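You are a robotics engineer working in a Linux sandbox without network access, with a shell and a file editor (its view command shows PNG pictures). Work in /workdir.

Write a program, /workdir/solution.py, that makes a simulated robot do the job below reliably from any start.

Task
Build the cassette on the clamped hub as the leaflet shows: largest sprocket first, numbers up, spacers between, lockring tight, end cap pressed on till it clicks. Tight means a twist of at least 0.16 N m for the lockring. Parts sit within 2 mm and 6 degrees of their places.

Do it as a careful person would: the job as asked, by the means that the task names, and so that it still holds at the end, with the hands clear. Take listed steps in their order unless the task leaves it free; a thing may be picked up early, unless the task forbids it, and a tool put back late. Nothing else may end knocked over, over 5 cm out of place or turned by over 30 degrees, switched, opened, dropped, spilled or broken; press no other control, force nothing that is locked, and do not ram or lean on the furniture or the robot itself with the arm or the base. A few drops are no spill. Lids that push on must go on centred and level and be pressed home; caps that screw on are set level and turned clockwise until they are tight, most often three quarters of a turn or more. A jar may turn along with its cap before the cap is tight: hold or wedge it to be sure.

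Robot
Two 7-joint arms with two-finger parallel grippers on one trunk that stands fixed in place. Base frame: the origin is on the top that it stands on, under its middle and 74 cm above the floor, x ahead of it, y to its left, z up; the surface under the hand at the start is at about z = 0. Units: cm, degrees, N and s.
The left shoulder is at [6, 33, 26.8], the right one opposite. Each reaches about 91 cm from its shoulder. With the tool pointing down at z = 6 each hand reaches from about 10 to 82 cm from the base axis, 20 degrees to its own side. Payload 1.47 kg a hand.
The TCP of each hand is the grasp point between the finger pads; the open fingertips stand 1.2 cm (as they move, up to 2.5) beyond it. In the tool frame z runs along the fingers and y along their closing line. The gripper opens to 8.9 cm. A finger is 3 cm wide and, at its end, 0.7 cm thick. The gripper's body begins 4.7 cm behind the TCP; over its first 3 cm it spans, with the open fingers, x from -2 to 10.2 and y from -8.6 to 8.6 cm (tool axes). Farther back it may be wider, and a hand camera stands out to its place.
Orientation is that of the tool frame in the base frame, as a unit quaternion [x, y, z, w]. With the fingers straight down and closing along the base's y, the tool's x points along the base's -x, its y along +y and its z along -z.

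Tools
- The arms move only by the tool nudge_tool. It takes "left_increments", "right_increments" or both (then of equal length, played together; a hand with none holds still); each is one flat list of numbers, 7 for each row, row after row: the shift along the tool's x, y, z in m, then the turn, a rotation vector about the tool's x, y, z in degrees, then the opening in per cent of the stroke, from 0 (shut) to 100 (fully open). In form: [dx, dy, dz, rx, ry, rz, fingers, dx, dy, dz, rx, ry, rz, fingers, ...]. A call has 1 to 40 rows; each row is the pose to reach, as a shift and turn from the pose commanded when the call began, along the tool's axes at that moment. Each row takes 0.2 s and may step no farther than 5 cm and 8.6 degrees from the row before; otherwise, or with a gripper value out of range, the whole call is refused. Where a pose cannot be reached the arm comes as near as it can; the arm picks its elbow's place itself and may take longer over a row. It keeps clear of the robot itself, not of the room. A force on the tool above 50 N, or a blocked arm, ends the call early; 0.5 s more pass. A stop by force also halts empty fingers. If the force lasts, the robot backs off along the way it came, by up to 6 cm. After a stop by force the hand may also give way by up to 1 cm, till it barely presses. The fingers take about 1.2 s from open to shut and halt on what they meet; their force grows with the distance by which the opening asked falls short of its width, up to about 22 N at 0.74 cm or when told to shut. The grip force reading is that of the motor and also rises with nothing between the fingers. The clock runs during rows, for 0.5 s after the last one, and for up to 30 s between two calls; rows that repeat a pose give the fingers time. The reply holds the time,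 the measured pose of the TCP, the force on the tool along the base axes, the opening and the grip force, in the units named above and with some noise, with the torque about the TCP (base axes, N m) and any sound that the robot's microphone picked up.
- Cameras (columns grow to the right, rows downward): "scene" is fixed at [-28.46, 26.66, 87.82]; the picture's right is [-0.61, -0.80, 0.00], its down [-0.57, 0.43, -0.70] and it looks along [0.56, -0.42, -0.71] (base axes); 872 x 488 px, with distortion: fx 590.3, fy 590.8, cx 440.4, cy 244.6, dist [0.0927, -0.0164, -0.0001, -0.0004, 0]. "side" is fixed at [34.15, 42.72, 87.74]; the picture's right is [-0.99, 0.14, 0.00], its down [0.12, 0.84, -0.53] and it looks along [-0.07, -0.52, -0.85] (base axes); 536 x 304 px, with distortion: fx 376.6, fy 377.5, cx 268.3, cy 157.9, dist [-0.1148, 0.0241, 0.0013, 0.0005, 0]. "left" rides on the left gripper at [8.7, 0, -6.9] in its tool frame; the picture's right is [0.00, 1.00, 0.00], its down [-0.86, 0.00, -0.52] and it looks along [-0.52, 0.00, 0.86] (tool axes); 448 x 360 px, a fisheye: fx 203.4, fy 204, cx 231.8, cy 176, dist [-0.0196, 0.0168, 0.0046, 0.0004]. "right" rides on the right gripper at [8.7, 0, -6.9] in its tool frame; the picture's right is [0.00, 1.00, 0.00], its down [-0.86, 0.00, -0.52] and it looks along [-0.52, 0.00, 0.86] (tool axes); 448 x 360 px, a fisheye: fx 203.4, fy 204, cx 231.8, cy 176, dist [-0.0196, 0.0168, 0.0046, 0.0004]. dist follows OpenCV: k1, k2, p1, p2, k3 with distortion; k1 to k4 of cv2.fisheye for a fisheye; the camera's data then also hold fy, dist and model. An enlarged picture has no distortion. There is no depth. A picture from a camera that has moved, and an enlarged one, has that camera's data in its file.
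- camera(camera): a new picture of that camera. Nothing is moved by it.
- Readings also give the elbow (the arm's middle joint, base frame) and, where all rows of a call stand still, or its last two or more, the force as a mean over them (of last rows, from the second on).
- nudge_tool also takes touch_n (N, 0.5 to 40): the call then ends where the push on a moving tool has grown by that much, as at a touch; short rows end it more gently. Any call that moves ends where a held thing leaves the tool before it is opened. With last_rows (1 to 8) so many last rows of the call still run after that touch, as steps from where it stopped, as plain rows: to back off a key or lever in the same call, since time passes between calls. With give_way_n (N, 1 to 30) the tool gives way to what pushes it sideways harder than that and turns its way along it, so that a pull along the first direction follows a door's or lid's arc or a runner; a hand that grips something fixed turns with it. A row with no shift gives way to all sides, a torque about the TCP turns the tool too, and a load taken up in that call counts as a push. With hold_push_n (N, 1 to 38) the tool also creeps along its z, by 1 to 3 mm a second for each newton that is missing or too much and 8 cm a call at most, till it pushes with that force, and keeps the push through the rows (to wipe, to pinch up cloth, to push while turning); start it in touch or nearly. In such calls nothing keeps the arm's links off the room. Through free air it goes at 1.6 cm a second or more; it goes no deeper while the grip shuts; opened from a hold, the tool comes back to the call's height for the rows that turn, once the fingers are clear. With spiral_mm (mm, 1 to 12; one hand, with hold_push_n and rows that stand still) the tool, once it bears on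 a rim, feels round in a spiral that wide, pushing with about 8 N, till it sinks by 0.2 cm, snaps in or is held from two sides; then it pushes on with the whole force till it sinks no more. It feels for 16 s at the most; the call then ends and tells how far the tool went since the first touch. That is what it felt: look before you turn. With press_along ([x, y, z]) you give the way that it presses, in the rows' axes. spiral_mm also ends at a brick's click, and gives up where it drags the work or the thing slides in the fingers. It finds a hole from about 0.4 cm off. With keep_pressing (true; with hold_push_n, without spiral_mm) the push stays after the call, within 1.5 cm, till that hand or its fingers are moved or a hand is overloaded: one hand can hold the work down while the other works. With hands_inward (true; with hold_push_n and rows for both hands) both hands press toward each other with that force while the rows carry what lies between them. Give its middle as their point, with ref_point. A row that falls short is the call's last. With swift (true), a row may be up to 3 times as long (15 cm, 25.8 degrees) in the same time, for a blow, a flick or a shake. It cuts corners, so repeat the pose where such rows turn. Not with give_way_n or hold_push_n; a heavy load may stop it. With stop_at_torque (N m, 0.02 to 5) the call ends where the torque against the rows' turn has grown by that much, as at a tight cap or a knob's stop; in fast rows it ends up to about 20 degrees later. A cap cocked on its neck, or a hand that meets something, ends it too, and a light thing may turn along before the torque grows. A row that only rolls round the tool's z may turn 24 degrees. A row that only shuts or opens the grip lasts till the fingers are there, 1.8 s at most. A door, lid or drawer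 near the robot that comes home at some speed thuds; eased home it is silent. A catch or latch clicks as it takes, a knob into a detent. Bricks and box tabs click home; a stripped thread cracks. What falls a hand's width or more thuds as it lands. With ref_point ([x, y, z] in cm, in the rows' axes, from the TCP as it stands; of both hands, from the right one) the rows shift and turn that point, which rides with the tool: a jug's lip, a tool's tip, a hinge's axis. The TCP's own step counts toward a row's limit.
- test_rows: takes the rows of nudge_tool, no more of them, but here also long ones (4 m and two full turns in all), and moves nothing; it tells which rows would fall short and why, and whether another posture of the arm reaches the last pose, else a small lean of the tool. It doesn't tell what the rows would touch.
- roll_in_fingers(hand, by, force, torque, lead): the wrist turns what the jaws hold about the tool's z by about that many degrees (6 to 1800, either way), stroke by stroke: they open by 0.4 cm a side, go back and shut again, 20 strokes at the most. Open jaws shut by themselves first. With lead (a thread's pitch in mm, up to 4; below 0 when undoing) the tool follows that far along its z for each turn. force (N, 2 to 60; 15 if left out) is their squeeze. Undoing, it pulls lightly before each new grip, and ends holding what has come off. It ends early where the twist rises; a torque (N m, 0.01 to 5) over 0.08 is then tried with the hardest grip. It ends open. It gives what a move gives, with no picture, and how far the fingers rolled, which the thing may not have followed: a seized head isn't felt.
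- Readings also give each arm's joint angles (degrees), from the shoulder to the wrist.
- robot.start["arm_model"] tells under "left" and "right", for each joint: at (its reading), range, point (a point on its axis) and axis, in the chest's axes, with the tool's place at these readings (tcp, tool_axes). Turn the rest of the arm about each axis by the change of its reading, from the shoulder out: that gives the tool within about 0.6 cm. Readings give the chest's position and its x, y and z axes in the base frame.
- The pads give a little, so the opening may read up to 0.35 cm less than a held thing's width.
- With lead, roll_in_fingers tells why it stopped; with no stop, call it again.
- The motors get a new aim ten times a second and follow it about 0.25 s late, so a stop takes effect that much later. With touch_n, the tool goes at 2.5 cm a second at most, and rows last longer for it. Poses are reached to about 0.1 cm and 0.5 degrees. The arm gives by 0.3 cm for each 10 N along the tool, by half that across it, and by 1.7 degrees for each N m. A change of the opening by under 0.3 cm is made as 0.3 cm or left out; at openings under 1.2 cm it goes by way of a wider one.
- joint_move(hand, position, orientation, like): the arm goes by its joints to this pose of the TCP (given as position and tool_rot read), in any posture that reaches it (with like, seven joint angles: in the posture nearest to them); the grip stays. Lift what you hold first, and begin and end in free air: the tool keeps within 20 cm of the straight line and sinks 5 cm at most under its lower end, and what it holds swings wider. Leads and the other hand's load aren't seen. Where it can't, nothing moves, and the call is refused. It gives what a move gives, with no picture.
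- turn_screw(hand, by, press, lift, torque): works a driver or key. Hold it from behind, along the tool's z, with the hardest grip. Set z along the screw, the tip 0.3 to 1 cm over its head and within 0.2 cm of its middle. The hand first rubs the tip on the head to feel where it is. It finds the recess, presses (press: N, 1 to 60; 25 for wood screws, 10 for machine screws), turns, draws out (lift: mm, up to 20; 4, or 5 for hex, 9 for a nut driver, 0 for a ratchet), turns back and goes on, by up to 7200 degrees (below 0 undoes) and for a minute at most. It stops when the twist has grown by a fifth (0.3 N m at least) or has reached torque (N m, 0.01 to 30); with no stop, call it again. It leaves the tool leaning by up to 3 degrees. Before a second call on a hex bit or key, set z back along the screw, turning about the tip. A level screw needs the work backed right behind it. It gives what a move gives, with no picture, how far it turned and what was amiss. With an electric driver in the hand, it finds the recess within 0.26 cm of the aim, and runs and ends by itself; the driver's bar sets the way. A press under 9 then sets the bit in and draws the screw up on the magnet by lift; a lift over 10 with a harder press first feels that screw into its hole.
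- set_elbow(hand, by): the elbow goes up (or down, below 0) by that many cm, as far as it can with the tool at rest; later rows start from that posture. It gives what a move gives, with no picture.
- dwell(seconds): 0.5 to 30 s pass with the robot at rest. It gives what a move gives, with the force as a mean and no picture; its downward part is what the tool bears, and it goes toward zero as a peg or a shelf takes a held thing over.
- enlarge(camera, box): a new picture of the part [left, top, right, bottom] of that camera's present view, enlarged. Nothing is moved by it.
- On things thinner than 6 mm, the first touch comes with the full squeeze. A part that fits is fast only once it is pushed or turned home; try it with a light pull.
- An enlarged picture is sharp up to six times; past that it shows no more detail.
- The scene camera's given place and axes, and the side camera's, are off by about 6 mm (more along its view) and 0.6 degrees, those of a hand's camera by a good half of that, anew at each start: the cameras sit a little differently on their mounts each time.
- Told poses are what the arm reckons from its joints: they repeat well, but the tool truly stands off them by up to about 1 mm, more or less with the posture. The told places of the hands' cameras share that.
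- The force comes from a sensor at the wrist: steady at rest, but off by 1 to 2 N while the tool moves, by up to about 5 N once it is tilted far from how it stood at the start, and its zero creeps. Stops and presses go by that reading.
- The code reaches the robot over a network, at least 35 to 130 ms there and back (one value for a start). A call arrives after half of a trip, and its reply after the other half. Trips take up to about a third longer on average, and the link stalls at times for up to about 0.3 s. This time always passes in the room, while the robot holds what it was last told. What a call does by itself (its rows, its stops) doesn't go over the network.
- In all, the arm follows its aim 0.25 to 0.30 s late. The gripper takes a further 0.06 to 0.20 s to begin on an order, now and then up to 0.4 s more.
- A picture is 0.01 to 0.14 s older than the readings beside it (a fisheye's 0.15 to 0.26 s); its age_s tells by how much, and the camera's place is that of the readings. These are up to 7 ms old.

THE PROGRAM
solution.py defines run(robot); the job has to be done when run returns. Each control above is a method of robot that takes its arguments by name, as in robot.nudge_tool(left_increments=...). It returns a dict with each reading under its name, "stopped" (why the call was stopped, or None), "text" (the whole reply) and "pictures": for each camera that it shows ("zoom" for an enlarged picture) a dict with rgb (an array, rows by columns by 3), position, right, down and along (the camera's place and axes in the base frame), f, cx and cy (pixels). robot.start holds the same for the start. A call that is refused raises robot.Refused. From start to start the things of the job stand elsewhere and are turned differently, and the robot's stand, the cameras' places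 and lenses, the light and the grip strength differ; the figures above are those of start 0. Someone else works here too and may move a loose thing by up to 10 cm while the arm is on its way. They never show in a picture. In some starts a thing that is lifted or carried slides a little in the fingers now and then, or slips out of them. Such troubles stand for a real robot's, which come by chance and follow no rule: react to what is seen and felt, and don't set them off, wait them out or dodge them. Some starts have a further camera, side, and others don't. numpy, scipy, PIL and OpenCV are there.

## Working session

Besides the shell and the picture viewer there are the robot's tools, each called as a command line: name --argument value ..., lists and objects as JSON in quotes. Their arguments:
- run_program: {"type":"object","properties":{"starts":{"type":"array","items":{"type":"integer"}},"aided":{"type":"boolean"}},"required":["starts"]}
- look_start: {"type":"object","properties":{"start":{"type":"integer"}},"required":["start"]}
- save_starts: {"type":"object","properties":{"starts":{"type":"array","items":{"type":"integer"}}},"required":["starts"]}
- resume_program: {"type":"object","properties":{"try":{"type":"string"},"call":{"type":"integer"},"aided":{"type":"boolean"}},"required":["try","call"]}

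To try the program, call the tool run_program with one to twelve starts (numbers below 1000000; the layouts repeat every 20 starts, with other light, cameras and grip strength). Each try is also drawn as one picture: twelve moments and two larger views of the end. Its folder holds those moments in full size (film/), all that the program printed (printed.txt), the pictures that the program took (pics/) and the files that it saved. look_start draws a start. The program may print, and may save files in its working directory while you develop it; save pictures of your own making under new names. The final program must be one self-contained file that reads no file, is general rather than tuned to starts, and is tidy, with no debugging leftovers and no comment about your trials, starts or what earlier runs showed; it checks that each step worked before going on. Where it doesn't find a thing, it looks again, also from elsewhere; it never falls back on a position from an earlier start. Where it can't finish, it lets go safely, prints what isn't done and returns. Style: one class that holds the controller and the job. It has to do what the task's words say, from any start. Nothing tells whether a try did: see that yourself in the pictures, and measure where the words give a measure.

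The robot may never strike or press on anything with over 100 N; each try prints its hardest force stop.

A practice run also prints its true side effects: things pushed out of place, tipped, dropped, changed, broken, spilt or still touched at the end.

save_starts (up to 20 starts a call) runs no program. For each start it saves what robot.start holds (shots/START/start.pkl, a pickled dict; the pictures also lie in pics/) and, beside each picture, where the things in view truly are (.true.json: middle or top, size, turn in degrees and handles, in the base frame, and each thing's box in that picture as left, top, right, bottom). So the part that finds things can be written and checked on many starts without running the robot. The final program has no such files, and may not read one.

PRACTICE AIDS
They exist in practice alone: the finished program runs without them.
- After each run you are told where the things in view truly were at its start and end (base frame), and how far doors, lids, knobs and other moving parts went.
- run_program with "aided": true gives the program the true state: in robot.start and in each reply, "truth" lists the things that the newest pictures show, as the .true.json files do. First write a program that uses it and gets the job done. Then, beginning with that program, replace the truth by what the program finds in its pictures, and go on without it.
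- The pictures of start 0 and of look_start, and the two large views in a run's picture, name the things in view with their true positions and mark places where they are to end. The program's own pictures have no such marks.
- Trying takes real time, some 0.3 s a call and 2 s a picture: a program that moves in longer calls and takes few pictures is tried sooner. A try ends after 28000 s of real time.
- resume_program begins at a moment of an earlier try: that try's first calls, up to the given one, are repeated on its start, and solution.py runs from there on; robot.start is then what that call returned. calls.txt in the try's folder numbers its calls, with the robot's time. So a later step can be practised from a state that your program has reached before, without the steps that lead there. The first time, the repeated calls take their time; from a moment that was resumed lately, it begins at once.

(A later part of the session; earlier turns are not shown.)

```bash
cd /workdir; ls; wc -l src/*.py; cat mk.sh; cat src/p0_head.py src/p0b_parts.py src/p1_util.py src/p1b_shapes.py src/p2_init.py
```

```text
__pycache__
dev
emb.sh
last.sh
lg.sh
mk.sh
mont.py
pics
runs
shots
solution.py
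src
src_036
src_old1
start0
tools_dump.py
v
   45 src/p0_head.py
   21 src/p0b_parts.py
   66 src/p1_util.py
   79 src/p1b_shapes.py
   45 src/p2_init.py
  151 src/p3_arm.py
  189 src/p4_move.py
   74 src/p5_pic.py
   87 src/p6_fit.py
  142 src/p7_find.py
  105 src/p8_survey.py
  266 src/p9_plate.py
  156 src/pa_ring.py
   60 src/pb_job.py
 1486 total
#!/bin/bash
cd /workdir; cat src/p*.py > dev/sol.py; cat dev/sol.py "$@" > solution.py; python3 -m py_compile solution.py
"""Builds a nine-speed cassette on a clamped hub.

Sprockets are pinched by their faces and fed onto the splines from the side while the other hand's camera watches
from above. Spacers, lockring and end cap are taken by their rims and lined up with the carrying hand's own camera.
Lengths are in cm and angles in degrees; a pose is a pair (position, rotation matrix) in the base frame.
"""
from contextlib import suppress
from functools import partial
from itertools import islice

import cv2
import numpy as np
from scipy.optimize import least_squares, linear_sum_assignment
from scipy.spatial.transform import Rotation

HANDS = ("left", "right")
OTHER = {"left": "right", "right": "left"}
UP, LEVEL, ORIGIN = np.array([0.0, 0.0, 1.0]), np.eye(3), np.zeros(3)
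STROKE, NO_LOAD = 8.9, np.zeros((0, 4))

# The right arm with all joints at zero, from the foot of its column; the left arm is its mirror image.
FOOT = np.array([6.0, -33.0, 0.0])
JOINT_POINTS = [(0, 0, 26.8), (0, 0, 26.8), (0, 0, 56.1), (5.25, 0, 56.1), (-2.5, 0, 90.35), (-2.5, 0, 90.35),
                (-10.1, 0, 100.05)]
JOINT_AXES = [(0, 0, 1), (0, 1, 0)] * 3 + [(0, 0, 1)]
JOINT_RANGE = np.array([(-175, 175), (-116, 118), (-175, 175), (-3, 181), (-175, 175), (-95, 178), (-175, 175)], float)
ZERO_TCP = (-10.1, 0, 115.03)
ZERO_TOOL = np.diag([-1.0, -1.0, 1.0])
REST = np.array([-35, -40, 0, 115, 0, 105, 0], float)
CAMERA_PLACE = np.array([8.7, 0.0, -6.9])
CAMERA_AXES = np.array([[0, 1, 0], [-0.8555, 0, -0.5178], [-0.5178, 0, 0.8555]]).T

# Balls that wrap the robot: (link, x, y, z, radius) for an arm, (x, y, z, radius) for a gripper and the mast.
ARM_BALLS = np.array([
    (1, 0, 0, 21, 5.3), (1, 0, -1, 27, 5.8),
    (2, 0, 8.5, 26.8, 5.6), (2, 0, 9, 33, 5.2), (2, 0, 6, 39.5, 5.2), (2, 0, 0.5, 42.5, 5.2), (3, 0, 0, 49, 4.9),
    (3, 5.25, 0.5, 56.1, 5.2), (4, 5.25, -8, 56.1, 5), (4, 1, -8.5, 61.5, 4.8), (4, -2.5, -6, 67, 4.8),
    (4, -2.5, -0.5, 69, 4.8), (5, -2.5, 0, 75, 4.4), (5, -2.5, -2, 81, 4.4), (5, -2.5, -7, 84.5, 4.2),
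    (5, -2.5, -7, 90.35, 4.4), (6, -2.5, 0.5, 90.35, 4.5), (6, -10.1, 0, 89, 4.5), (6, -10.1, 0, 95, 4.3)])
GRIPPER_BALLS = np.array([(0, 0, -15.5, 4.3), (0, 0, -11.5, 4.4), (0, 2.2, -7.6, 3.3), (0, -2.2, -7.6, 3.3),
                          (9.1, 0, -8.2, 2.1), (5.5, 0, -10.5, 1.2), (-4.2, 0, -10, 2.7)])
COLUMNS = [(np.array([6.0, y, 8.5]), UP, 6.4, 8.5) for y in (33, -33)]
MAST_BALLS = np.array([(0, 0, 2, 4.8), (3.5, 0, 8.5, 3.2), (-1, 0, 8.5, 3.4), (-8, 0, 8.5, 3.4), (-18, 0, 74, 5),
                       (-19, 0, 82, 7), (-15, 0, 90, 9)] + [(1.24 - 0.26 * z, 0, z, 2.8) for z in range(13, 70, 4)])

# The plates in their order: teeth (0 for the spoke guard) and outer radius.
PLATES = [(0, 7.1)] + [(n, 0.635 / np.sin(np.pi / n) + 0.22) for n in (32, 28, 25, 22, 20, 18, 16, 14, 12)]
PLATE_THICK, SPLINE_PITCH, FIRST_SMALL = 0.18, 40, 6
FEED_BEARINGS, FEED_DEPTH, TWISTS = range(50, 101, 10), 13.8, (0, 0, 1.5, -1.5, 3, -3)
RACK_HALF, RACK_TOP, SLOT_FLOOR, SLOT_PITCH = (11.55, 5.65), 2.0, 0.6, 4.83
SPACER_RADIUS, SPACER_BORE, SPACER_THICK, PEG_RADIUS, PEG_TOP = 2.1, 1.8, 0.255, 1.72, 2.85
FLANGE_RADIUS, FLANGE_TOP, SHOULDER_TOP, BODY_TOP, AXLE_TOP = 3.1, 10.3, 10.8, 14.6, 16.2

# Mixes of the logarithms of red, green and blue.
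GREY = np.array([1, 1, 1], np.float32) / 3
BLUE = np.array([-1, 0, 1], np.float32)
RED = np.array([1, -0.5, -0.5], np.float32)
EITHER = np.array([GREY, BLUE])

# The round parts: outer radius, radius of the hole that shows, height of the wall that shows, the mix of colours in
# which they look dark, the height of their top where they are kept, and how far under it the fingertips go.
ROUND = {"spacer": (SPACER_RADIUS, SPACER_BORE, 0.2, GREY, PEG_TOP, 1.1),
         "lockring": (1.87, 1.17, 0.9, -RED, 1.4, 1.0),
         "end cap": (0.95, 0, 2.0, GREY, 2.0, 1.35)}
LOCKRING_SET, LOCKRING_TIGHT, CAP_HOME = 15.9, 15.3, 16.7


def unit(v):
    return np.asarray(v, float) / np.linalg.norm(v, axis=-1, keepdims=True)


def heading(angle):
    """Level unit vectors at these angles from the base's x axis."""
    a = np.radians(angle)
    return np.stack([np.cos(a), np.sin(a), 0 * a], -1)


def turn(axis, angle):
    return Rotation.from_rotvec(np.asarray(axis, float) * angle, degrees=True).as_matrix()


def tool_frame(along, closing):
    """The tool's axes for fingers that point this way and close along that line."""
    return np.column_stack([np.cross(closing, along), closing, along])


def upright(bearing):
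    """The tool's axes with the fingers straight down and the camera toward this bearing."""
    return tool_frame(-UP, np.cross(heading(bearing), UP))


def bearing_of(v):
    return np.degrees(np.arctan2(v[1], v[0]))


def wrap(angle, period):
    return (angle + period / 2) % period - period / 2


def finger_reach(width):
    """How far the fingertips stand beyond the TCP at this opening."""
    return np.sqrt(30.25 - (width / 2 - 0.89) ** 2) - 2.99


def share_of(found):
    return found[-1]


def level(xy, z):
    return np.array([xy[0], xy[1], z], float)


def drum_gap(centres, radii, drums):
    """The least gap between each set of balls and cylinders given as (middle, axis, radius, half height)."""
    gap = np.full(len(centres), np.inf)
    for middle, axis, radius, half in drums:
        along = (centres - middle) @ axis
        across = np.sqrt(np.maximum(((centres - middle) ** 2).sum(2) - along ** 2, 0))
        away = np.hypot(np.maximum(np.abs(along) - half, 0), np.maximum(across - radius, 0))
        gap = np.minimum(gap, (away - radii).min(1))
    return gap


def seat(k):
    """The height of a plate's middle on the hub."""
    return SHOULDER_TOP + (k - 1) * (PLATE_THICK + SPACER_THICK) + PLATE_THICK / 2 if k else FLANGE_TOP + 0.125



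def rim_width(k):
    """A sprocket's width between two flat fingers that each bear on two teeth."""
    return 2 * PLATES[k][1] * np.cos(np.pi / PLATES[k][0])
def outline(points):
    """A closed line as short strokes. Each stroke has the darker side on its left, seen from above."""
    return np.stack([points, np.roll(points, -1, 0)], 1)


def circle(middle, radius, count=48):
    return outline(middle + radius * heading(np.arange(count) * 360 / count))


def sample(image, pixels):
    flat = np.asarray(pixels, np.float32).reshape(-1, 2)
    rows = -(-len(flat) // 4096)
    grid = np.resize(flat, (rows, 4096, 2)) if rows > 1 else flat[None]
    values = cv2.remap(image, grid, None, cv2.INTER_LINEAR, borderValue=(np.nan,) * 4)
    return values.reshape(-1, *image.shape[2:])[:len(flat)].reshape(pixels.shape[:-1] + image.shape[2:])


def bore_shape():
    """A sprocket's splined bore, with a notch along x."""
    corners = [(-20, 1.623), (-9.7, 1.648), (-9.4, 1.774), (-3, 1.752), (3, 1.752), (9.4, 1.774), (9.7, 1.648)]
    angles, radii = np.transpose([(a + k, r) for k in range(0, 360, SPLINE_PITCH) for a, r in corners])
    return outline(heading(angles) * radii[:, None])


def rim_shape(k):
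    """The outer edge of a plate, with a gap between two teeth along y."""
    teeth, radius = PLATES[k]
    if not teeth:
        return circle(np.zeros(3), radius, 120)
    steps, drops = (0, 0.2, 0.3, 0.41, 0.59, 0.7, 0.8), (0.58, 0.48, 0.3, 0.03, 0.03, 0.3, 0.48)
    angles = 90 + 360 * (np.arange(teeth)[:, None] + steps).ravel() / teeth
    return outline(heading(angles) * (radius - np.tile(drops, teeth))[:, None])


def polygon(corners, pieces):
    return outline(np.vstack([np.linspace(a, b, pieces, endpoint=False) for a, b in outline(np.asarray(corners))]))


def plate_shape(k):
    """All edges of a plate, each with the metal on its left."""
    teeth, radius = PLATES[k]
    if teeth:
        radii = np.array([2.31, radius - 1.2, radius - 1.17, radius - 1.2, 2.31])[:, None]
        holes = [bore_shape()] + [polygon(radii * heading(a + np.array([-9.6, -9.6, 0, 9.6, 9.6])), 3)
                                  for a in range(0, 360, SPLINE_PITCH) if teeth >= 20]
    else:
        holes = [circle(np.zeros(3), 2.04)] + [circle(4.7 * heading(a), 0.45, 12) for a in range(0, 360, 30)]
    return np.vstack([rim_shape(k)] + [hole[:, ::-1] for hole in holes])


def flanks(shape, eye):
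    """Which strokes of a level shape top a wall that faces the eye."""
    return (np.cross(shape[:, 1] - shape[:, 0], UP) * (eye - shape.mean(1))).sum(1) > 0


def silhouette(shape, height, eye):
    """The outline of a body whose upper face is this shape."""
    return shape - flanks(shape, eye)[:, None, None] * UP * height


def plate_edges(k, eye):
    """The edges of a plate's near face, and those of its far face that show."""
    shape, toward = plate_shape(k), UP * np.sign(eye[2]) * PLATE_THICK / 2
    return np.vstack([shape + toward, shape[flanks(shape, eye)] - toward])


def round_edges(name, eye, hole=True):
    """The outline of a round part about the middle of its top."""
    radius, bore, wall = ROUND[name][:3]
    rings = [circle(ORIGIN, radius)] + [circle(ORIGIN, bore)[:, ::-1]] * (hole and name == "spacer")
    return silhouette(np.vstack(rings), wall, eye)



def grid(half, step):
    ticks = np.arange(-half, half + step / 2, step)
    return np.stack([*np.meshgrid(ticks, ticks, indexing="ij"), np.zeros((len(ticks),) * 2)], -1)


class CassetteBuilder:
    def __init__(self, robot):
        self.robot = robot
        self.reading = robot.start
        self.rng = np.random.default_rng(1)
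        self.aim = {hand: self.pose(hand) for hand in HANDS}
        self.opening = {hand: STROKE for hand in HANDS}
        self.load = {hand: NO_LOAD for hand in HANDS}
        self.source = {}
        self.heard = ""
        self.mount = {hand: np.zeros(6) for hand in HANDS}
        self.wide = []
        self.searches = 0
        self.hub = None
        self.axis = {}
        self.phase = 0.0
        self.racked = {}
        self.spacers = []
        self.carried = None
        self.stacked = {}
        self.placed = set()
        self.boxes = self.room(np.array([26.0, 0, 0]), clutter=17)

    def log(self, *items):  #DBG
        print(f"[{self.reading['t']:.0f}]", *[np.round(i, 2).tolist() if isinstance(i, (np.ndarray, float, np.floating)) else i for i in items], file=open("log.txt", "a"))  #DBG

    @staticmethod
    def room(hub, clutter=3.0):
        """Boxes round the bench top, the leaflets that lean behind the hub, the wall and the kits to both sides."""
        lean, square = turn([0, 1, 0], 33), np.eye(3)
        return [(hub + [0, 0, -40], square, np.array([150, 150, 40])),
                (hub + [10, 0, 0], square, np.array([26, 150, clutter])),
                (hub + [14, 0, 0] + lean @ [10, 0, 15], lean, np.array([10, 150, 15])),
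                (hub + [41, 0, 50], square, np.array([8, 150, 60])),
                (hub + [3, -49, 0], square, np.array([10, 14, 11])),
                (hub + [3, 50, 0], square, np.array([10, 14, 8]))]

    def drums(self):
        """Cylinders round the hub, its stack and the racked plates: (middle, axis, radius, half height)."""
        drums = [(p, axes[:, 2], PLATES[k][1], 0.1) for k, (p, axes) in self.racked.items() if k != self.carried]
        if self.hub is not None:
            drums += [(level(self.hub, 8.0), UP, 1.8, 8.0), (level(self.hub, 5.5), UP, 7.1 if self.stacked else 3.3, 5.5)]
            drums += [(level(self.hub, 12.0), UP, 4.5, 0.8)] * (len(self.stacked) > 6)
        return drums
```

```bash
cd /workdir; cat src/p3_arm.py src/p4_move.py src/p5_pic.py
```

```text
    # ------------------------------------------------------------------ arm model and planning

    @staticmethod
    def mirrored(hand, points):
        return (np.asarray(points, float) + FOOT) * [1, -1 if hand == "left" else 1, 1]

    def chain(self, hand, q):
        """Rotation and shift of every link, and the joints' axes at zero, for a batch of postures."""
        points = self.mirrored(hand, JOINT_POINTS)
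        axes = np.array(JOINT_AXES, float) * [1, 1, -1 if hand == "left" else 1]
        cross = np.cross(np.eye(3), axes[:, None])
        a = np.radians(np.atleast_2d(q))[..., None, None]
        own = np.eye(3) + np.sin(a) * cross + (1 - np.cos(a)) * (cross @ cross)
        own_shift = points[..., None] - own @ points[..., None]
        rot, shift = np.tile(np.eye(3), (len(a), 8, 1, 1)), np.zeros((len(a), 8, 3))
        for j in range(7):
            shift[:, j + 1] = shift[:, j] + (rot[:, j] @ own_shift[:, j])[..., 0]
            rot[:, j + 1] = rot[:, j] @ own[:, j]
        return rot, shift, points, axes

    def forward(self, hand, q):
        rot, shift, _, _ = self.chain(hand, q)
        return rot[:, 7] @ self.mirrored(hand, ZERO_TCP) + shift[:, 7], rot[:, 7] @ ZERO_TOOL

    def inverse(self, hand, p, axes, q, steps):
        """Damped least squares from a batch of postures; gives the postures and which of them reach their pose."""
        for _ in range(steps):
            rot, shift, points, hinges = self.chain(hand, q)
            tcp = rot[:, 7] @ self.mirrored(hand, ZERO_TCP) + shift[:, 7]
            twist = Rotation.from_matrix(axes @ ZERO_TOOL @ rot[:, 7].transpose(0, 2, 1)).as_rotvec()
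            error = np.hstack([(p - tcp) / 30, twist])
            if np.abs(error).max() < 1e-5:
                break
            hinge = (rot[:, :7] @ hinges[..., None])[..., 0]
            lever = tcp[:, None] - (rot[:, :7] @ points[..., None])[..., 0] - shift[:, :7]
            jac = np.concatenate([np.cross(hinge, lever) / 30, hinge], 2)
            dq = np.degrees(jac @ np.linalg.solve(jac.transpose(0, 2, 1) @ jac + 1e-3 * np.eye(6), error[..., None]))
            q = q + dq[..., 0] / np.maximum(1, np.abs(dq).max(1) / 30)
            q = np.clip(q, JOINT_RANGE[:, 0] + 4, JOINT_RANGE[:, 1] - 4)
        return q, np.abs(error).max(1) < 1e-3

    def balls(self, hand, q, width=None):
        """Centres, radii and links of the balls round an arm; link 8 stands for the fingers and their load."""
        width = self.opening[hand] if width is None else width
        half, tip = width / 2, finger_reach(width)
        knuckles = [(0, s * (3.9 + 0.72 * half), -4.3 - 0.5 * half, 1.5) for s in (1, -1)]
        fingers = [(0, s * (half + y), tip - z, 1.55) for s in (1, -1) for y, z in ((1, 4.3), (0.4, 1.4))]
        tool = np.vstack([GRIPPER_BALLS, knuckles, fingers, self.load[hand]])
        link = np.r_[ARM_BALLS[:, 0], [7] * (len(GRIPPER_BALLS) + 2), [8] * (4 + len(self.load[hand]))].astype(int)
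        centres = np.vstack([self.mirrored(hand, ARM_BALLS[:, 1:4]),
                             self.mirrored(hand, ZERO_TCP) + tool[:, :3] @ ZERO_TOOL])
        rot, shift, _, _ = self.chain(hand, q)
        moved = (rot[:, np.minimum(link, 7)] @ centres[..., None])[..., 0] + shift[:, np.minimum(link, 7)]
        return moved, np.r_[ARM_BALLS[:, 4], tool[:, 3]], link

    def clearance(self, hand, q, width=None, at_work=False, other=None):
        """The least gap round the arm in each posture. At work, the fingers may come close to the parts."""
        centres, radii, link = self.balls(hand, q, width)
        theirs, their_radii, _ = self.balls(OTHER[hand], self.joints(OTHER[hand]) if other is None else other)
        fixed = np.vstack([MAST_BALLS, np.c_[theirs[0], their_radii]])
        c, r = centres[:, link >= 2], radii[link >= 2]
        apart = (c ** 2).sum(2)[..., None] + (fixed[:, :3] ** 2).sum(1) - 2 * c @ fixed[:, :3].T
        gap = (np.sqrt(np.maximum(apart, 0)) - r[:, None] - fixed[:, 3]).min((1, 2))
        i, j = np.nonzero(np.minimum(link, 7) - link[:, None] >= 3)
        gap = np.minimum(gap, (np.linalg.norm(centres[:, i] - centres[:, j], axis=2) - radii[i] - radii[j]).min(1) - 1)
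        gap = np.minimum(gap, centres[:, link >= 7, 0].min(1) + 15)
        gap = np.minimum(gap, drum_gap(centres[:, link >= 3], radii[link >= 3], COLUMNS))
        if at_work:
            c, r = c[:, link[link >= 2] < 8], r[link[link >= 2] < 8]
        for middle, axes, half in self.boxes:
            out = np.abs((c - middle) @ axes) - half
            away = np.linalg.norm(np.maximum(out, 0), axis=2) + np.minimum(out.max(2), 0)
            gap = np.minimum(gap, (away - r).min(1))
        return np.minimum(gap, drum_gap(c, r, self.drums()))

    def stations(self, hand, tracks, seeds, width=None, other=None):
        """Postures from which the tool can follow the poses of a track: track, posture and cost of each."""
        index = np.repeat(np.arange(len(tracks)), seeds)
        q = self.rng.uniform([-120, -70, -120, 40, -170, 0, -170], [120, 90, 120, 170, 170, 150, 170], (len(index), 7))
        q[::seeds] = self.joints(hand)
        first, cost = q, np.zeros((len(index), 3))
        for k in range(len(tracks[0])):
            p, axes = (np.array([track[k][n] for track in tracks])[index] for n in (0, 1))
            new, fine = self.inverse(hand, p, axes, q, 10 if k else 40)
            first = first if k else new
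            swing = np.abs(new - q).max(1) * (k > 0)
            fine &= swing < 50
            index, first, q, cost, swing = index[fine], first[fine], new[fine], cost[fine], swing[fine]
            if not len(q):
                break
            gap = self.clearance(hand, q, width, k > 0, other)
            room = np.minimum(q - JOINT_RANGE[:, 0], JOINT_RANGE[:, 1] - q).min(1)
            cost = np.maximum(cost, np.c_[60 * (3 - gap), 10 * (20 - room), 5 * (swing - 20)])
            index, first, q, cost = (a[(gap > 0.3) & (room > (6 if k else 13))] for a in (index, first, q, cost))
            if not len(q):
                break
        return index, first, cost.sum(1)

    @staticmethod
    def between(q0, q1, step=3):
        return q0 + np.linspace(0, 1, int(np.abs(q1 - q0).max() / step) + 2)[:, None] * (q1 - q0)

    def route(self, hand, start, goal, margin, detour):
        """Postures that lead from start to goal on straight joint paths, found by growing two random trees."""
        need = np.minimum(margin, self.clearance(hand, [start, goal]) - 0.2)

        def free(a, b):
            for step in (12, 3):
                q = self.between(a, b, step)
                near = [n + np.abs(q - end).max(1) / 15 for n, end in zip(need, (start, goal))]
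                if (self.clearance(hand, q) < np.minimum(margin, np.minimum(*near))).any():
                    return False
            return True

        def samples(count, spread):
            q = start + self.rng.uniform(0, 1, (count, 1)) * (goal - start) + self.rng.normal(0, 1, (count, 7)) * spread
            return np.clip(q, JOINT_RANGE[:, 0] + 18, JOINT_RANGE[:, 1] - 18)

        if not detour and free(start, goal):
            return [goal]
        vias = samples(400, self.rng.uniform(6, 40, (400, 1)))
        vias = vias[self.clearance(hand, vias) > margin]
        for via in vias[np.argsort(np.linalg.norm(vias - start, axis=1) + np.linalg.norm(vias - goal, axis=1))[:100]]:
            if free(start, via) and free(via, goal):
                return [via, goal]
        trees = [[[start]], [[goal]]]
        for n in range(1200):
            aim = samples(1, 25 + n / 20)[0]
            mine = min(trees[n % 2], key=lambda branch: np.linalg.norm(branch[-1] - aim))
            tip = mine[-1] + (aim - mine[-1]) * min(1, self.rng.uniform(8, 35) / np.abs(aim - mine[-1]).max())
            if not free(mine[-1], tip):
                continue
            trees[n % 2].append(mine + [tip])
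            theirs = min(trees[1 - n % 2], key=lambda branch: np.linalg.norm(branch[-1] - tip))
            if free(tip, theirs[-1]):
                path = (mine + [tip] + theirs[::-1])[::-1 if n % 2 else 1]
                short, i = [], 0
                while i < len(path) - 1:
                    i = next(j for j in range(len(path) - 1, i, -1) if j == i + 1 or free(path[i], path[j]))
                    short.append(path[i])
                return short
        return None

    def hops(self, hand, q0, q1):
        """Splits a straight joint path into pieces that joint_move follows as they are."""
        p = self.forward(hand, self.between(q0, q1))[0]
        straight = np.linspace(p[0], p[-1], len(p))
        if p[:, 2].min() > min(p[0, 2], p[-1, 2]) - 3.5 and np.linalg.norm(p - straight, axis=1).max() < 16:
            return [q1]
        return self.hops(hand, q0, (q0 + q1) / 2) + self.hops(hand, (q0 + q1) / 2, q1)

    # ------------------------------------------------------------------ motion

    def joints(self, hand):
        return np.array(self.reading[hand + "_joint angles"], float)

    def pose(self, hand):
        return (np.array(self.reading[hand + "_position"], float),
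                Rotation.from_quat(self.reading[hand + "_tool_rot"]).as_matrix())

    def width(self, hand):
        return self.reading[hand + "_gripper_width"]

    def force(self, hand):
        return np.array(self.reading[hand + "_ft_force"], float)

    def take_in(self, hand, reply, goal=None):
        """Keeps the readings of a move, checks that a held part is still there and tells whether the goal was met."""
        self.reading = reply
        self.heard += "".join(line for line in reply["text"].splitlines() if line.startswith("heard"))
        arrived = goal is not None and not reply["stopped"] and "out of reach" not in reply["text"]
        self.aim[hand] = goal if arrived else self.pose(hand)
        if not self.opening[hand] and (self.width(hand) < 0.04 or "left the tool" in (reply["stopped"] or "")):
            self.opening[hand], self.load[hand] = 1.6, NO_LOAD
            self.log('LOST', hand, self.pose(hand)[0], self.width(hand), reply['stopped'], self.heard[-30:])  #DBG
            raise RuntimeError(f"the {hand} hand has lost its part")
        return arrived

    def hop(self, hand, q):
        """One straight move of the joints, made only if its way is free; tells whether the arm got to that posture."""
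        gaps = self.clearance(hand, self.between(self.joints(hand), q))
        if gaps.min() < min(0.2, gaps[0] - 0.3):
            self.log('hop not free', gaps.min())  #DBG
            return False
        p, axes = (a[0] for a in self.forward(hand, q))
        try:
            reply = self.robot.joint_move(hand=hand, position=p.tolist(), like=q.tolist(),
                                          orientation=Rotation.from_matrix(axes).as_quat().tolist())
        except self.robot.Refused as e:
            self.log('REFUSED', hand, q, str(e)[:200])  #DBG
            return False
        self.log('jm', hand, p, q, 'dq', np.abs(np.array(reply[hand + '_joint angles']) - q).max(), reply['stopped'])  #DBG
        if not self.take_in(hand, reply, (p, axes)):
            raise RuntimeError(f"the {hand} arm met something on its way")
        planned, real = self.balls(hand, [q, self.joints(hand)])[0]
        return np.linalg.norm(planned - real, axis=1).max() < 4

    def travel(self, hand, goal):
        """Takes the arm to a posture through free air; tells whether it got there."""
        for margin, detour in ((3.5, False), (2.5, False), (3.0, True), (2.0, True), (1.5, True)):
            way = [self.joints(hand)] + (self.route(hand, self.joints(hand), goal, margin, detour) or [])
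            if len(way) > 1 and all(self.hop(hand, q) for a, b in zip(way, way[1:]) for q in self.hops(hand, a, b)):
                return True
        return False

    def go(self, hand, tracks, extra=0.0):
        """Takes the arm to the start of the track that suits it best, and tells which track that is."""
        for seeds, bound in ((20, 250), (3000 // len(tracks), np.inf)):
            index, first, cost = self.stations(hand, tracks, min(seeds, 300))
            cost = np.where(cost < bound, cost + np.broadcast_to(extra, len(tracks))[index], np.inf)
            cost += 0.5 * np.linalg.norm(first - self.joints(hand), axis=1)
            for _ in range(5):
                if not np.isfinite(cost).any():
                    break
                best = np.argmin(cost)
                track = tracks[index[best]]
                if self.travel(hand, first[best]) and self.can_follow(hand, track):
                    self.glide(hand, track[:1], rest=0)
                    return index[best]
                self.log('station fails', hand, first[best], cost[best])  #DBG
                cost[np.abs(first - first[best]).max(1) < 25] = np.inf
        raise RuntimeError(f"the {hand} arm cannot get to its work")

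    def costs(self, hand, tracks, width, seeds=12):
        """How awkward each track is for an arm while the other one is parked."""
        costs = np.full(len(tracks), np.inf)
        index, _, cost = self.stations(hand, tracks, seeds, width, REST)
        np.minimum.at(costs, index, cost)
        return costs

    def send(self, tracks, opening, extra=0.0):
        """Sends the better placed hand to one of the tracks; gives both. Extra costs may differ by hand."""
        extra = extra if isinstance(extra, dict) else dict.fromkeys(HANDS, extra)
        for seeds in (12, 60):
            costs = {hand: (self.costs(hand, tracks, opening, seeds) + extra[hand]).min() for hand in HANDS}
            if min(costs.values()) < 300:
                break
        self.log('send', {h: round(min(v, 9999)) for h, v in costs.items()})  #DBG
        for hand in sorted(HANDS, key=costs.get):
            self.park(OTHER[hand])
            self.grip(hand, opening)
            with suppress(RuntimeError):
                return hand, self.go(hand, tracks, extra[hand])
        raise RuntimeError("neither arm can get to its work")

    def park(self, hand):
        goal = np.r_[REST[:6], np.clip(self.joints(hand)[6], -120, 120)]
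        if np.abs(self.joints(hand) - goal)[:6].max() > 8 and not self.travel(hand, goal):
            raise RuntimeError(f"the {hand} arm finds no free way back")

    def rows(self, hand, poses):
        p0, axes0 = self.aim[hand]
        rows = [np.r_[(p - p0) @ axes0 / 100, Rotation.from_matrix(axes0.T @ axes).as_rotvec(degrees=True),
                      np.clip(100 * self.opening[hand] / STROKE, 0, 100)] for p, axes in poses]
        return {hand + "_increments": np.ravel(rows).tolist()}

    def can_follow(self, hand, poses):
        return len(poses) < 2 or "short" not in self.robot.test_rows(**self.rows(hand, poses))["text"]

    def glide(self, hand, poses, opening=None, step=3.5, spin=7.0, rest=1, **options):
        """Moves the tool straight through these poses; tells whether it got to the last one."""
        if opening is not None:
            self.opening[hand] = opening
        way = [self.aim[hand]]
        for p, axes in poses:
            last_p, last_axes = way[-1]
            twist = Rotation.from_matrix(axes @ last_axes.T).as_rotvec(degrees=True)
            count = int(max(1, np.ceil(np.linalg.norm(p - last_p) / step), np.ceil(np.linalg.norm(twist) / spin)))
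            way += [(last_p + (p - last_p) * t, turn(twist, t) @ last_axes) for t in np.arange(1, count + 1) / count]
        way = way[1:] + way[-1:] * rest
        for n in range(0, len(way), 40):
            reply = self.robot.nudge_tool(**self.rows(hand, way[n:n + 40]), **options)
            self.log('glide', hand, way[-1][0], 'err', np.array(reply[hand + '_position']) - way[-1][0], 'w', reply[hand + '_gripper_width'], 'F', reply[hand + '_ft_force'], (reply['stopped'] or '')[:70], [l for l in reply['text'].split('\n') if 'reach' in l or 'heard' in l])  #DBG
            if not self.take_in(hand, reply, None if "hold_push_n" in options else way[n:n + 40][-1]):
                passed = np.argmin([np.linalg.norm(p - self.aim[hand][0]) for p, _ in way])
                only_brushed = "left the tool" in (reply["stopped"] or "")
                return only_brushed and self.glide(hand, way[passed:], rest=0, **options)
        return True

    def shift(self, hand, by, **options):
        p, axes = self.aim[hand]
        return self.glide(hand, [(p + by, axes)], **options)

    def grip(self, hand, opening):
        self.shift(hand, np.zeros(3), opening=opening, rest=0)


    def let_go(self, hand, opening):
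        self.grip(hand, opening)
        self.load[hand] = NO_LOAD
        self.source.pop(hand, None)

    def pick(self, hand, track, least, most):
        """Follows a track (view, approach, grasp, lift, away) and takes a part whose width lies between two limits."""
        opening = self.opening[hand]
        self.glide(hand, track[1:2], rest=0)
        self.glide(hand, track[2:3], touch_n=5)
        if np.linalg.norm(self.pose(hand)[0] - track[2][0]) > 0.3:
            raise RuntimeError("the fingers met something on their way to the part")
        self.grip(hand, 0)
        if not least < self.width(hand) < most:
            self.grip(hand, opening)
            raise RuntimeError("the fingers closed on something else")
        self.source[hand] = track, opening
        (grasp, axes), unloaded = track[2], self.force(hand)[2]
        for lift in (grasp + UP, track[3][0]):
            self.glide(hand, [(lift, axes)], step=0.8, rest=2)
            if unloaded - self.force(hand)[2] > 3:
                self.glide(hand, [(grasp, axes)], step=0.5)
                self.let_go(hand, opening)
                raise RuntimeError("the part sticks in its holder")
        self.glide(hand, track[4:], step=1.5)

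    def thread(self, hand, offset, place, axes, limit, force=6):
        """Lowers a point of a held part toward a place; where the part lands on a rim, feels round for the way in.

        Tells whether the point got below the height limit.
        """
        def is_on():
            p, tool = self.pose(hand)
            self.log('thread', (p + tool @ offset) - place, limit - place[2])  #DBG
            return (p + tool @ offset)[2] < limit

        self.glide(hand, [(place - axes @ offset, axes)], step=0.2, touch_n=force)
        if not is_on():
            self.glide(hand, [self.aim[hand]], rest=2, hold_push_n=force, spiral_mm=3, press_along=(-axes[2]).tolist())
        return is_on()

    def put_back(self, hand):
        """Sets a held part down where it was taken from."""
        track, opening = self.source[hand]
        self.go(hand, [track[:1:-1]])
        self.glide(hand, track[3:1:-1], step=0.6, touch_n=5)
        self.let_go(hand, opening)
        self.glide(hand, track[1:2])

    def back_off(self, hand):
        """Draws a hand back along its fingers if it is near to anything."""
        if self.clearance(hand, self.joints(hand))[0] < 2:
            self.shift(hand, -6 * self.aim[hand][1][:, 2], step=1.5)
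    # ------------------------------------------------------------------ pictures

    @staticmethod
    def camera_pose(eye, target, bearing):
        """The tool pose that puts a hand's camera at eye, aimed at target, with the fingers toward this bearing."""
        along = unit(target - eye)
        right = unit(np.cross(heading(bearing), along))
        axes = np.column_stack([right, np.cross(along, right), along]) @ CAMERA_AXES.T
        return eye - axes @ CAMERA_PLACE, axes

    def look(self, hand, eye, target, bearings=range(0, 360, 20)):
        """Brings a hand's camera to eye, aimed at target; gives the bearing that it took."""
        bearings = list(bearings)
        return bearings[self.go(hand, [[self.camera_pose(eye, target, b)] for b in bearings])]

    def snap(self, hand, target, radius):
        """An enlarged picture of everything within this radius of the target."""
        lens = self.robot.start["pictures"][hand]
        p, axes = self.pose(hand)
        local = ((target - p) @ axes - CAMERA_PLACE) @ CAMERA_AXES
        off_axis = np.arctan2(np.hypot(*local[:2]), local[2])
        half = np.clip(lens["f"] * np.arctan(radius / np.linalg.norm(local)), 37, 150)
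        middle = [lens["cx"], lens["cy"]] + lens["f"] * off_axis * unit(local[:2] + 1e-9)
        middle = np.clip(middle, half, np.array(lens["rgb"].shape[1::-1]) - half - 1)
        box = [int(v) for v in np.r_[middle - half, middle + half]]
        return self.develop(hand, self.robot.enlarge(camera=hand, box=box)["pictures"]["zoom"])

    def wide_snap(self, hand, target, radius):
        """A picture for searching, with the hand's own fingers and body blanked out."""
        picture = self.snap(hand, target, radius)
        p, axes = self.pose(hand)
        half, tip = self.width(hand) / 2, finger_reach(self.width(hand))
        side = [(half - 0.2, tip + 0.2), (half + 1.1, tip + 0.2), (half - 0.2, tip - 5), (half + 3.5, tip - 6.5)]
        fingers = [[(x, s * y, z) for x in (-1.7, 1.7) for y, z in side] for s in (1, -1)]
        body = [(x, y, z) for x, z in ((2.8, -4.7), (-2, -4.7), (4.5, -8)) for y in (-12, 12)]
        for corners in fingers + [body]:
            pixels = self.project(picture, p + np.array(corners) @ axes.T).astype(np.int32)
            cv2.fillConvexPoly(picture["tone"], cv2.convexHull(pixels), (np.nan,) * 3)
        return picture

    def overview(self, eye, target, radius):
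        """A picture for searching, taken by whichever hand gets to eye more easily."""
        hand, _ = self.send([[self.camera_pose(eye, target, b)] for b in range(0, 360, 20)], STROKE)
        return self.wide_snap(hand, target, radius)

    @staticmethod
    def develop(hand, shot):
        rgb = cv2.GaussianBlur(np.asarray(shot["rgb"], np.float32), (0, 0), 0.7)
        axes = Rotation.from_matrix(np.column_stack([shot["right"], shot["down"], shot["along"]])).as_matrix()
        return {"hand": hand, "tone": np.log(rgb + 10), "place": np.array(shot["position"], float), "axes": axes,
                "f": shot["f"], "centre": np.array([shot["cx"], shot["cy"]], float)}

    def coarsened(self, picture, middle, grain):
        """The picture with pixels that are at least grain cm wide at this place."""
        scale = min(1, np.linalg.norm(self.eye(picture, middle)) / picture["f"] / grain)
        tone = cv2.resize(picture["tone"], None, fx=scale, fy=scale, interpolation=cv2.INTER_AREA)
        return {**picture, "tone": tone, "f": picture["f"] * scale, "centre": (picture["centre"] + 0.5) * scale - 0.5}

    def camera(self, picture, mount=None):
        """The place and axes of a picture's camera, with the error of its mount taken out."""
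        mount = self.mount[picture["hand"]] if mount is None else mount
        return picture["place"] + picture["axes"] @ mount[:3], picture["axes"] @ turn(mount[3:], 1)

    def project(self, picture, points, mount=None):
        place, axes = self.camera(picture, mount)
        local = (points - place) @ axes
        return local[..., :2] / np.maximum(local[..., 2:], 0.1) * picture["f"] + picture["centre"]

    def on_level(self, picture, pixel, z):
        """Where the sight line through a pixel meets the level z."""
        place, axes = self.camera(picture)
        ray = axes @ np.r_[(pixel - picture["centre"]) / picture["f"], 1]
        return place + ray * (z - place[2]) / ray[2]
```

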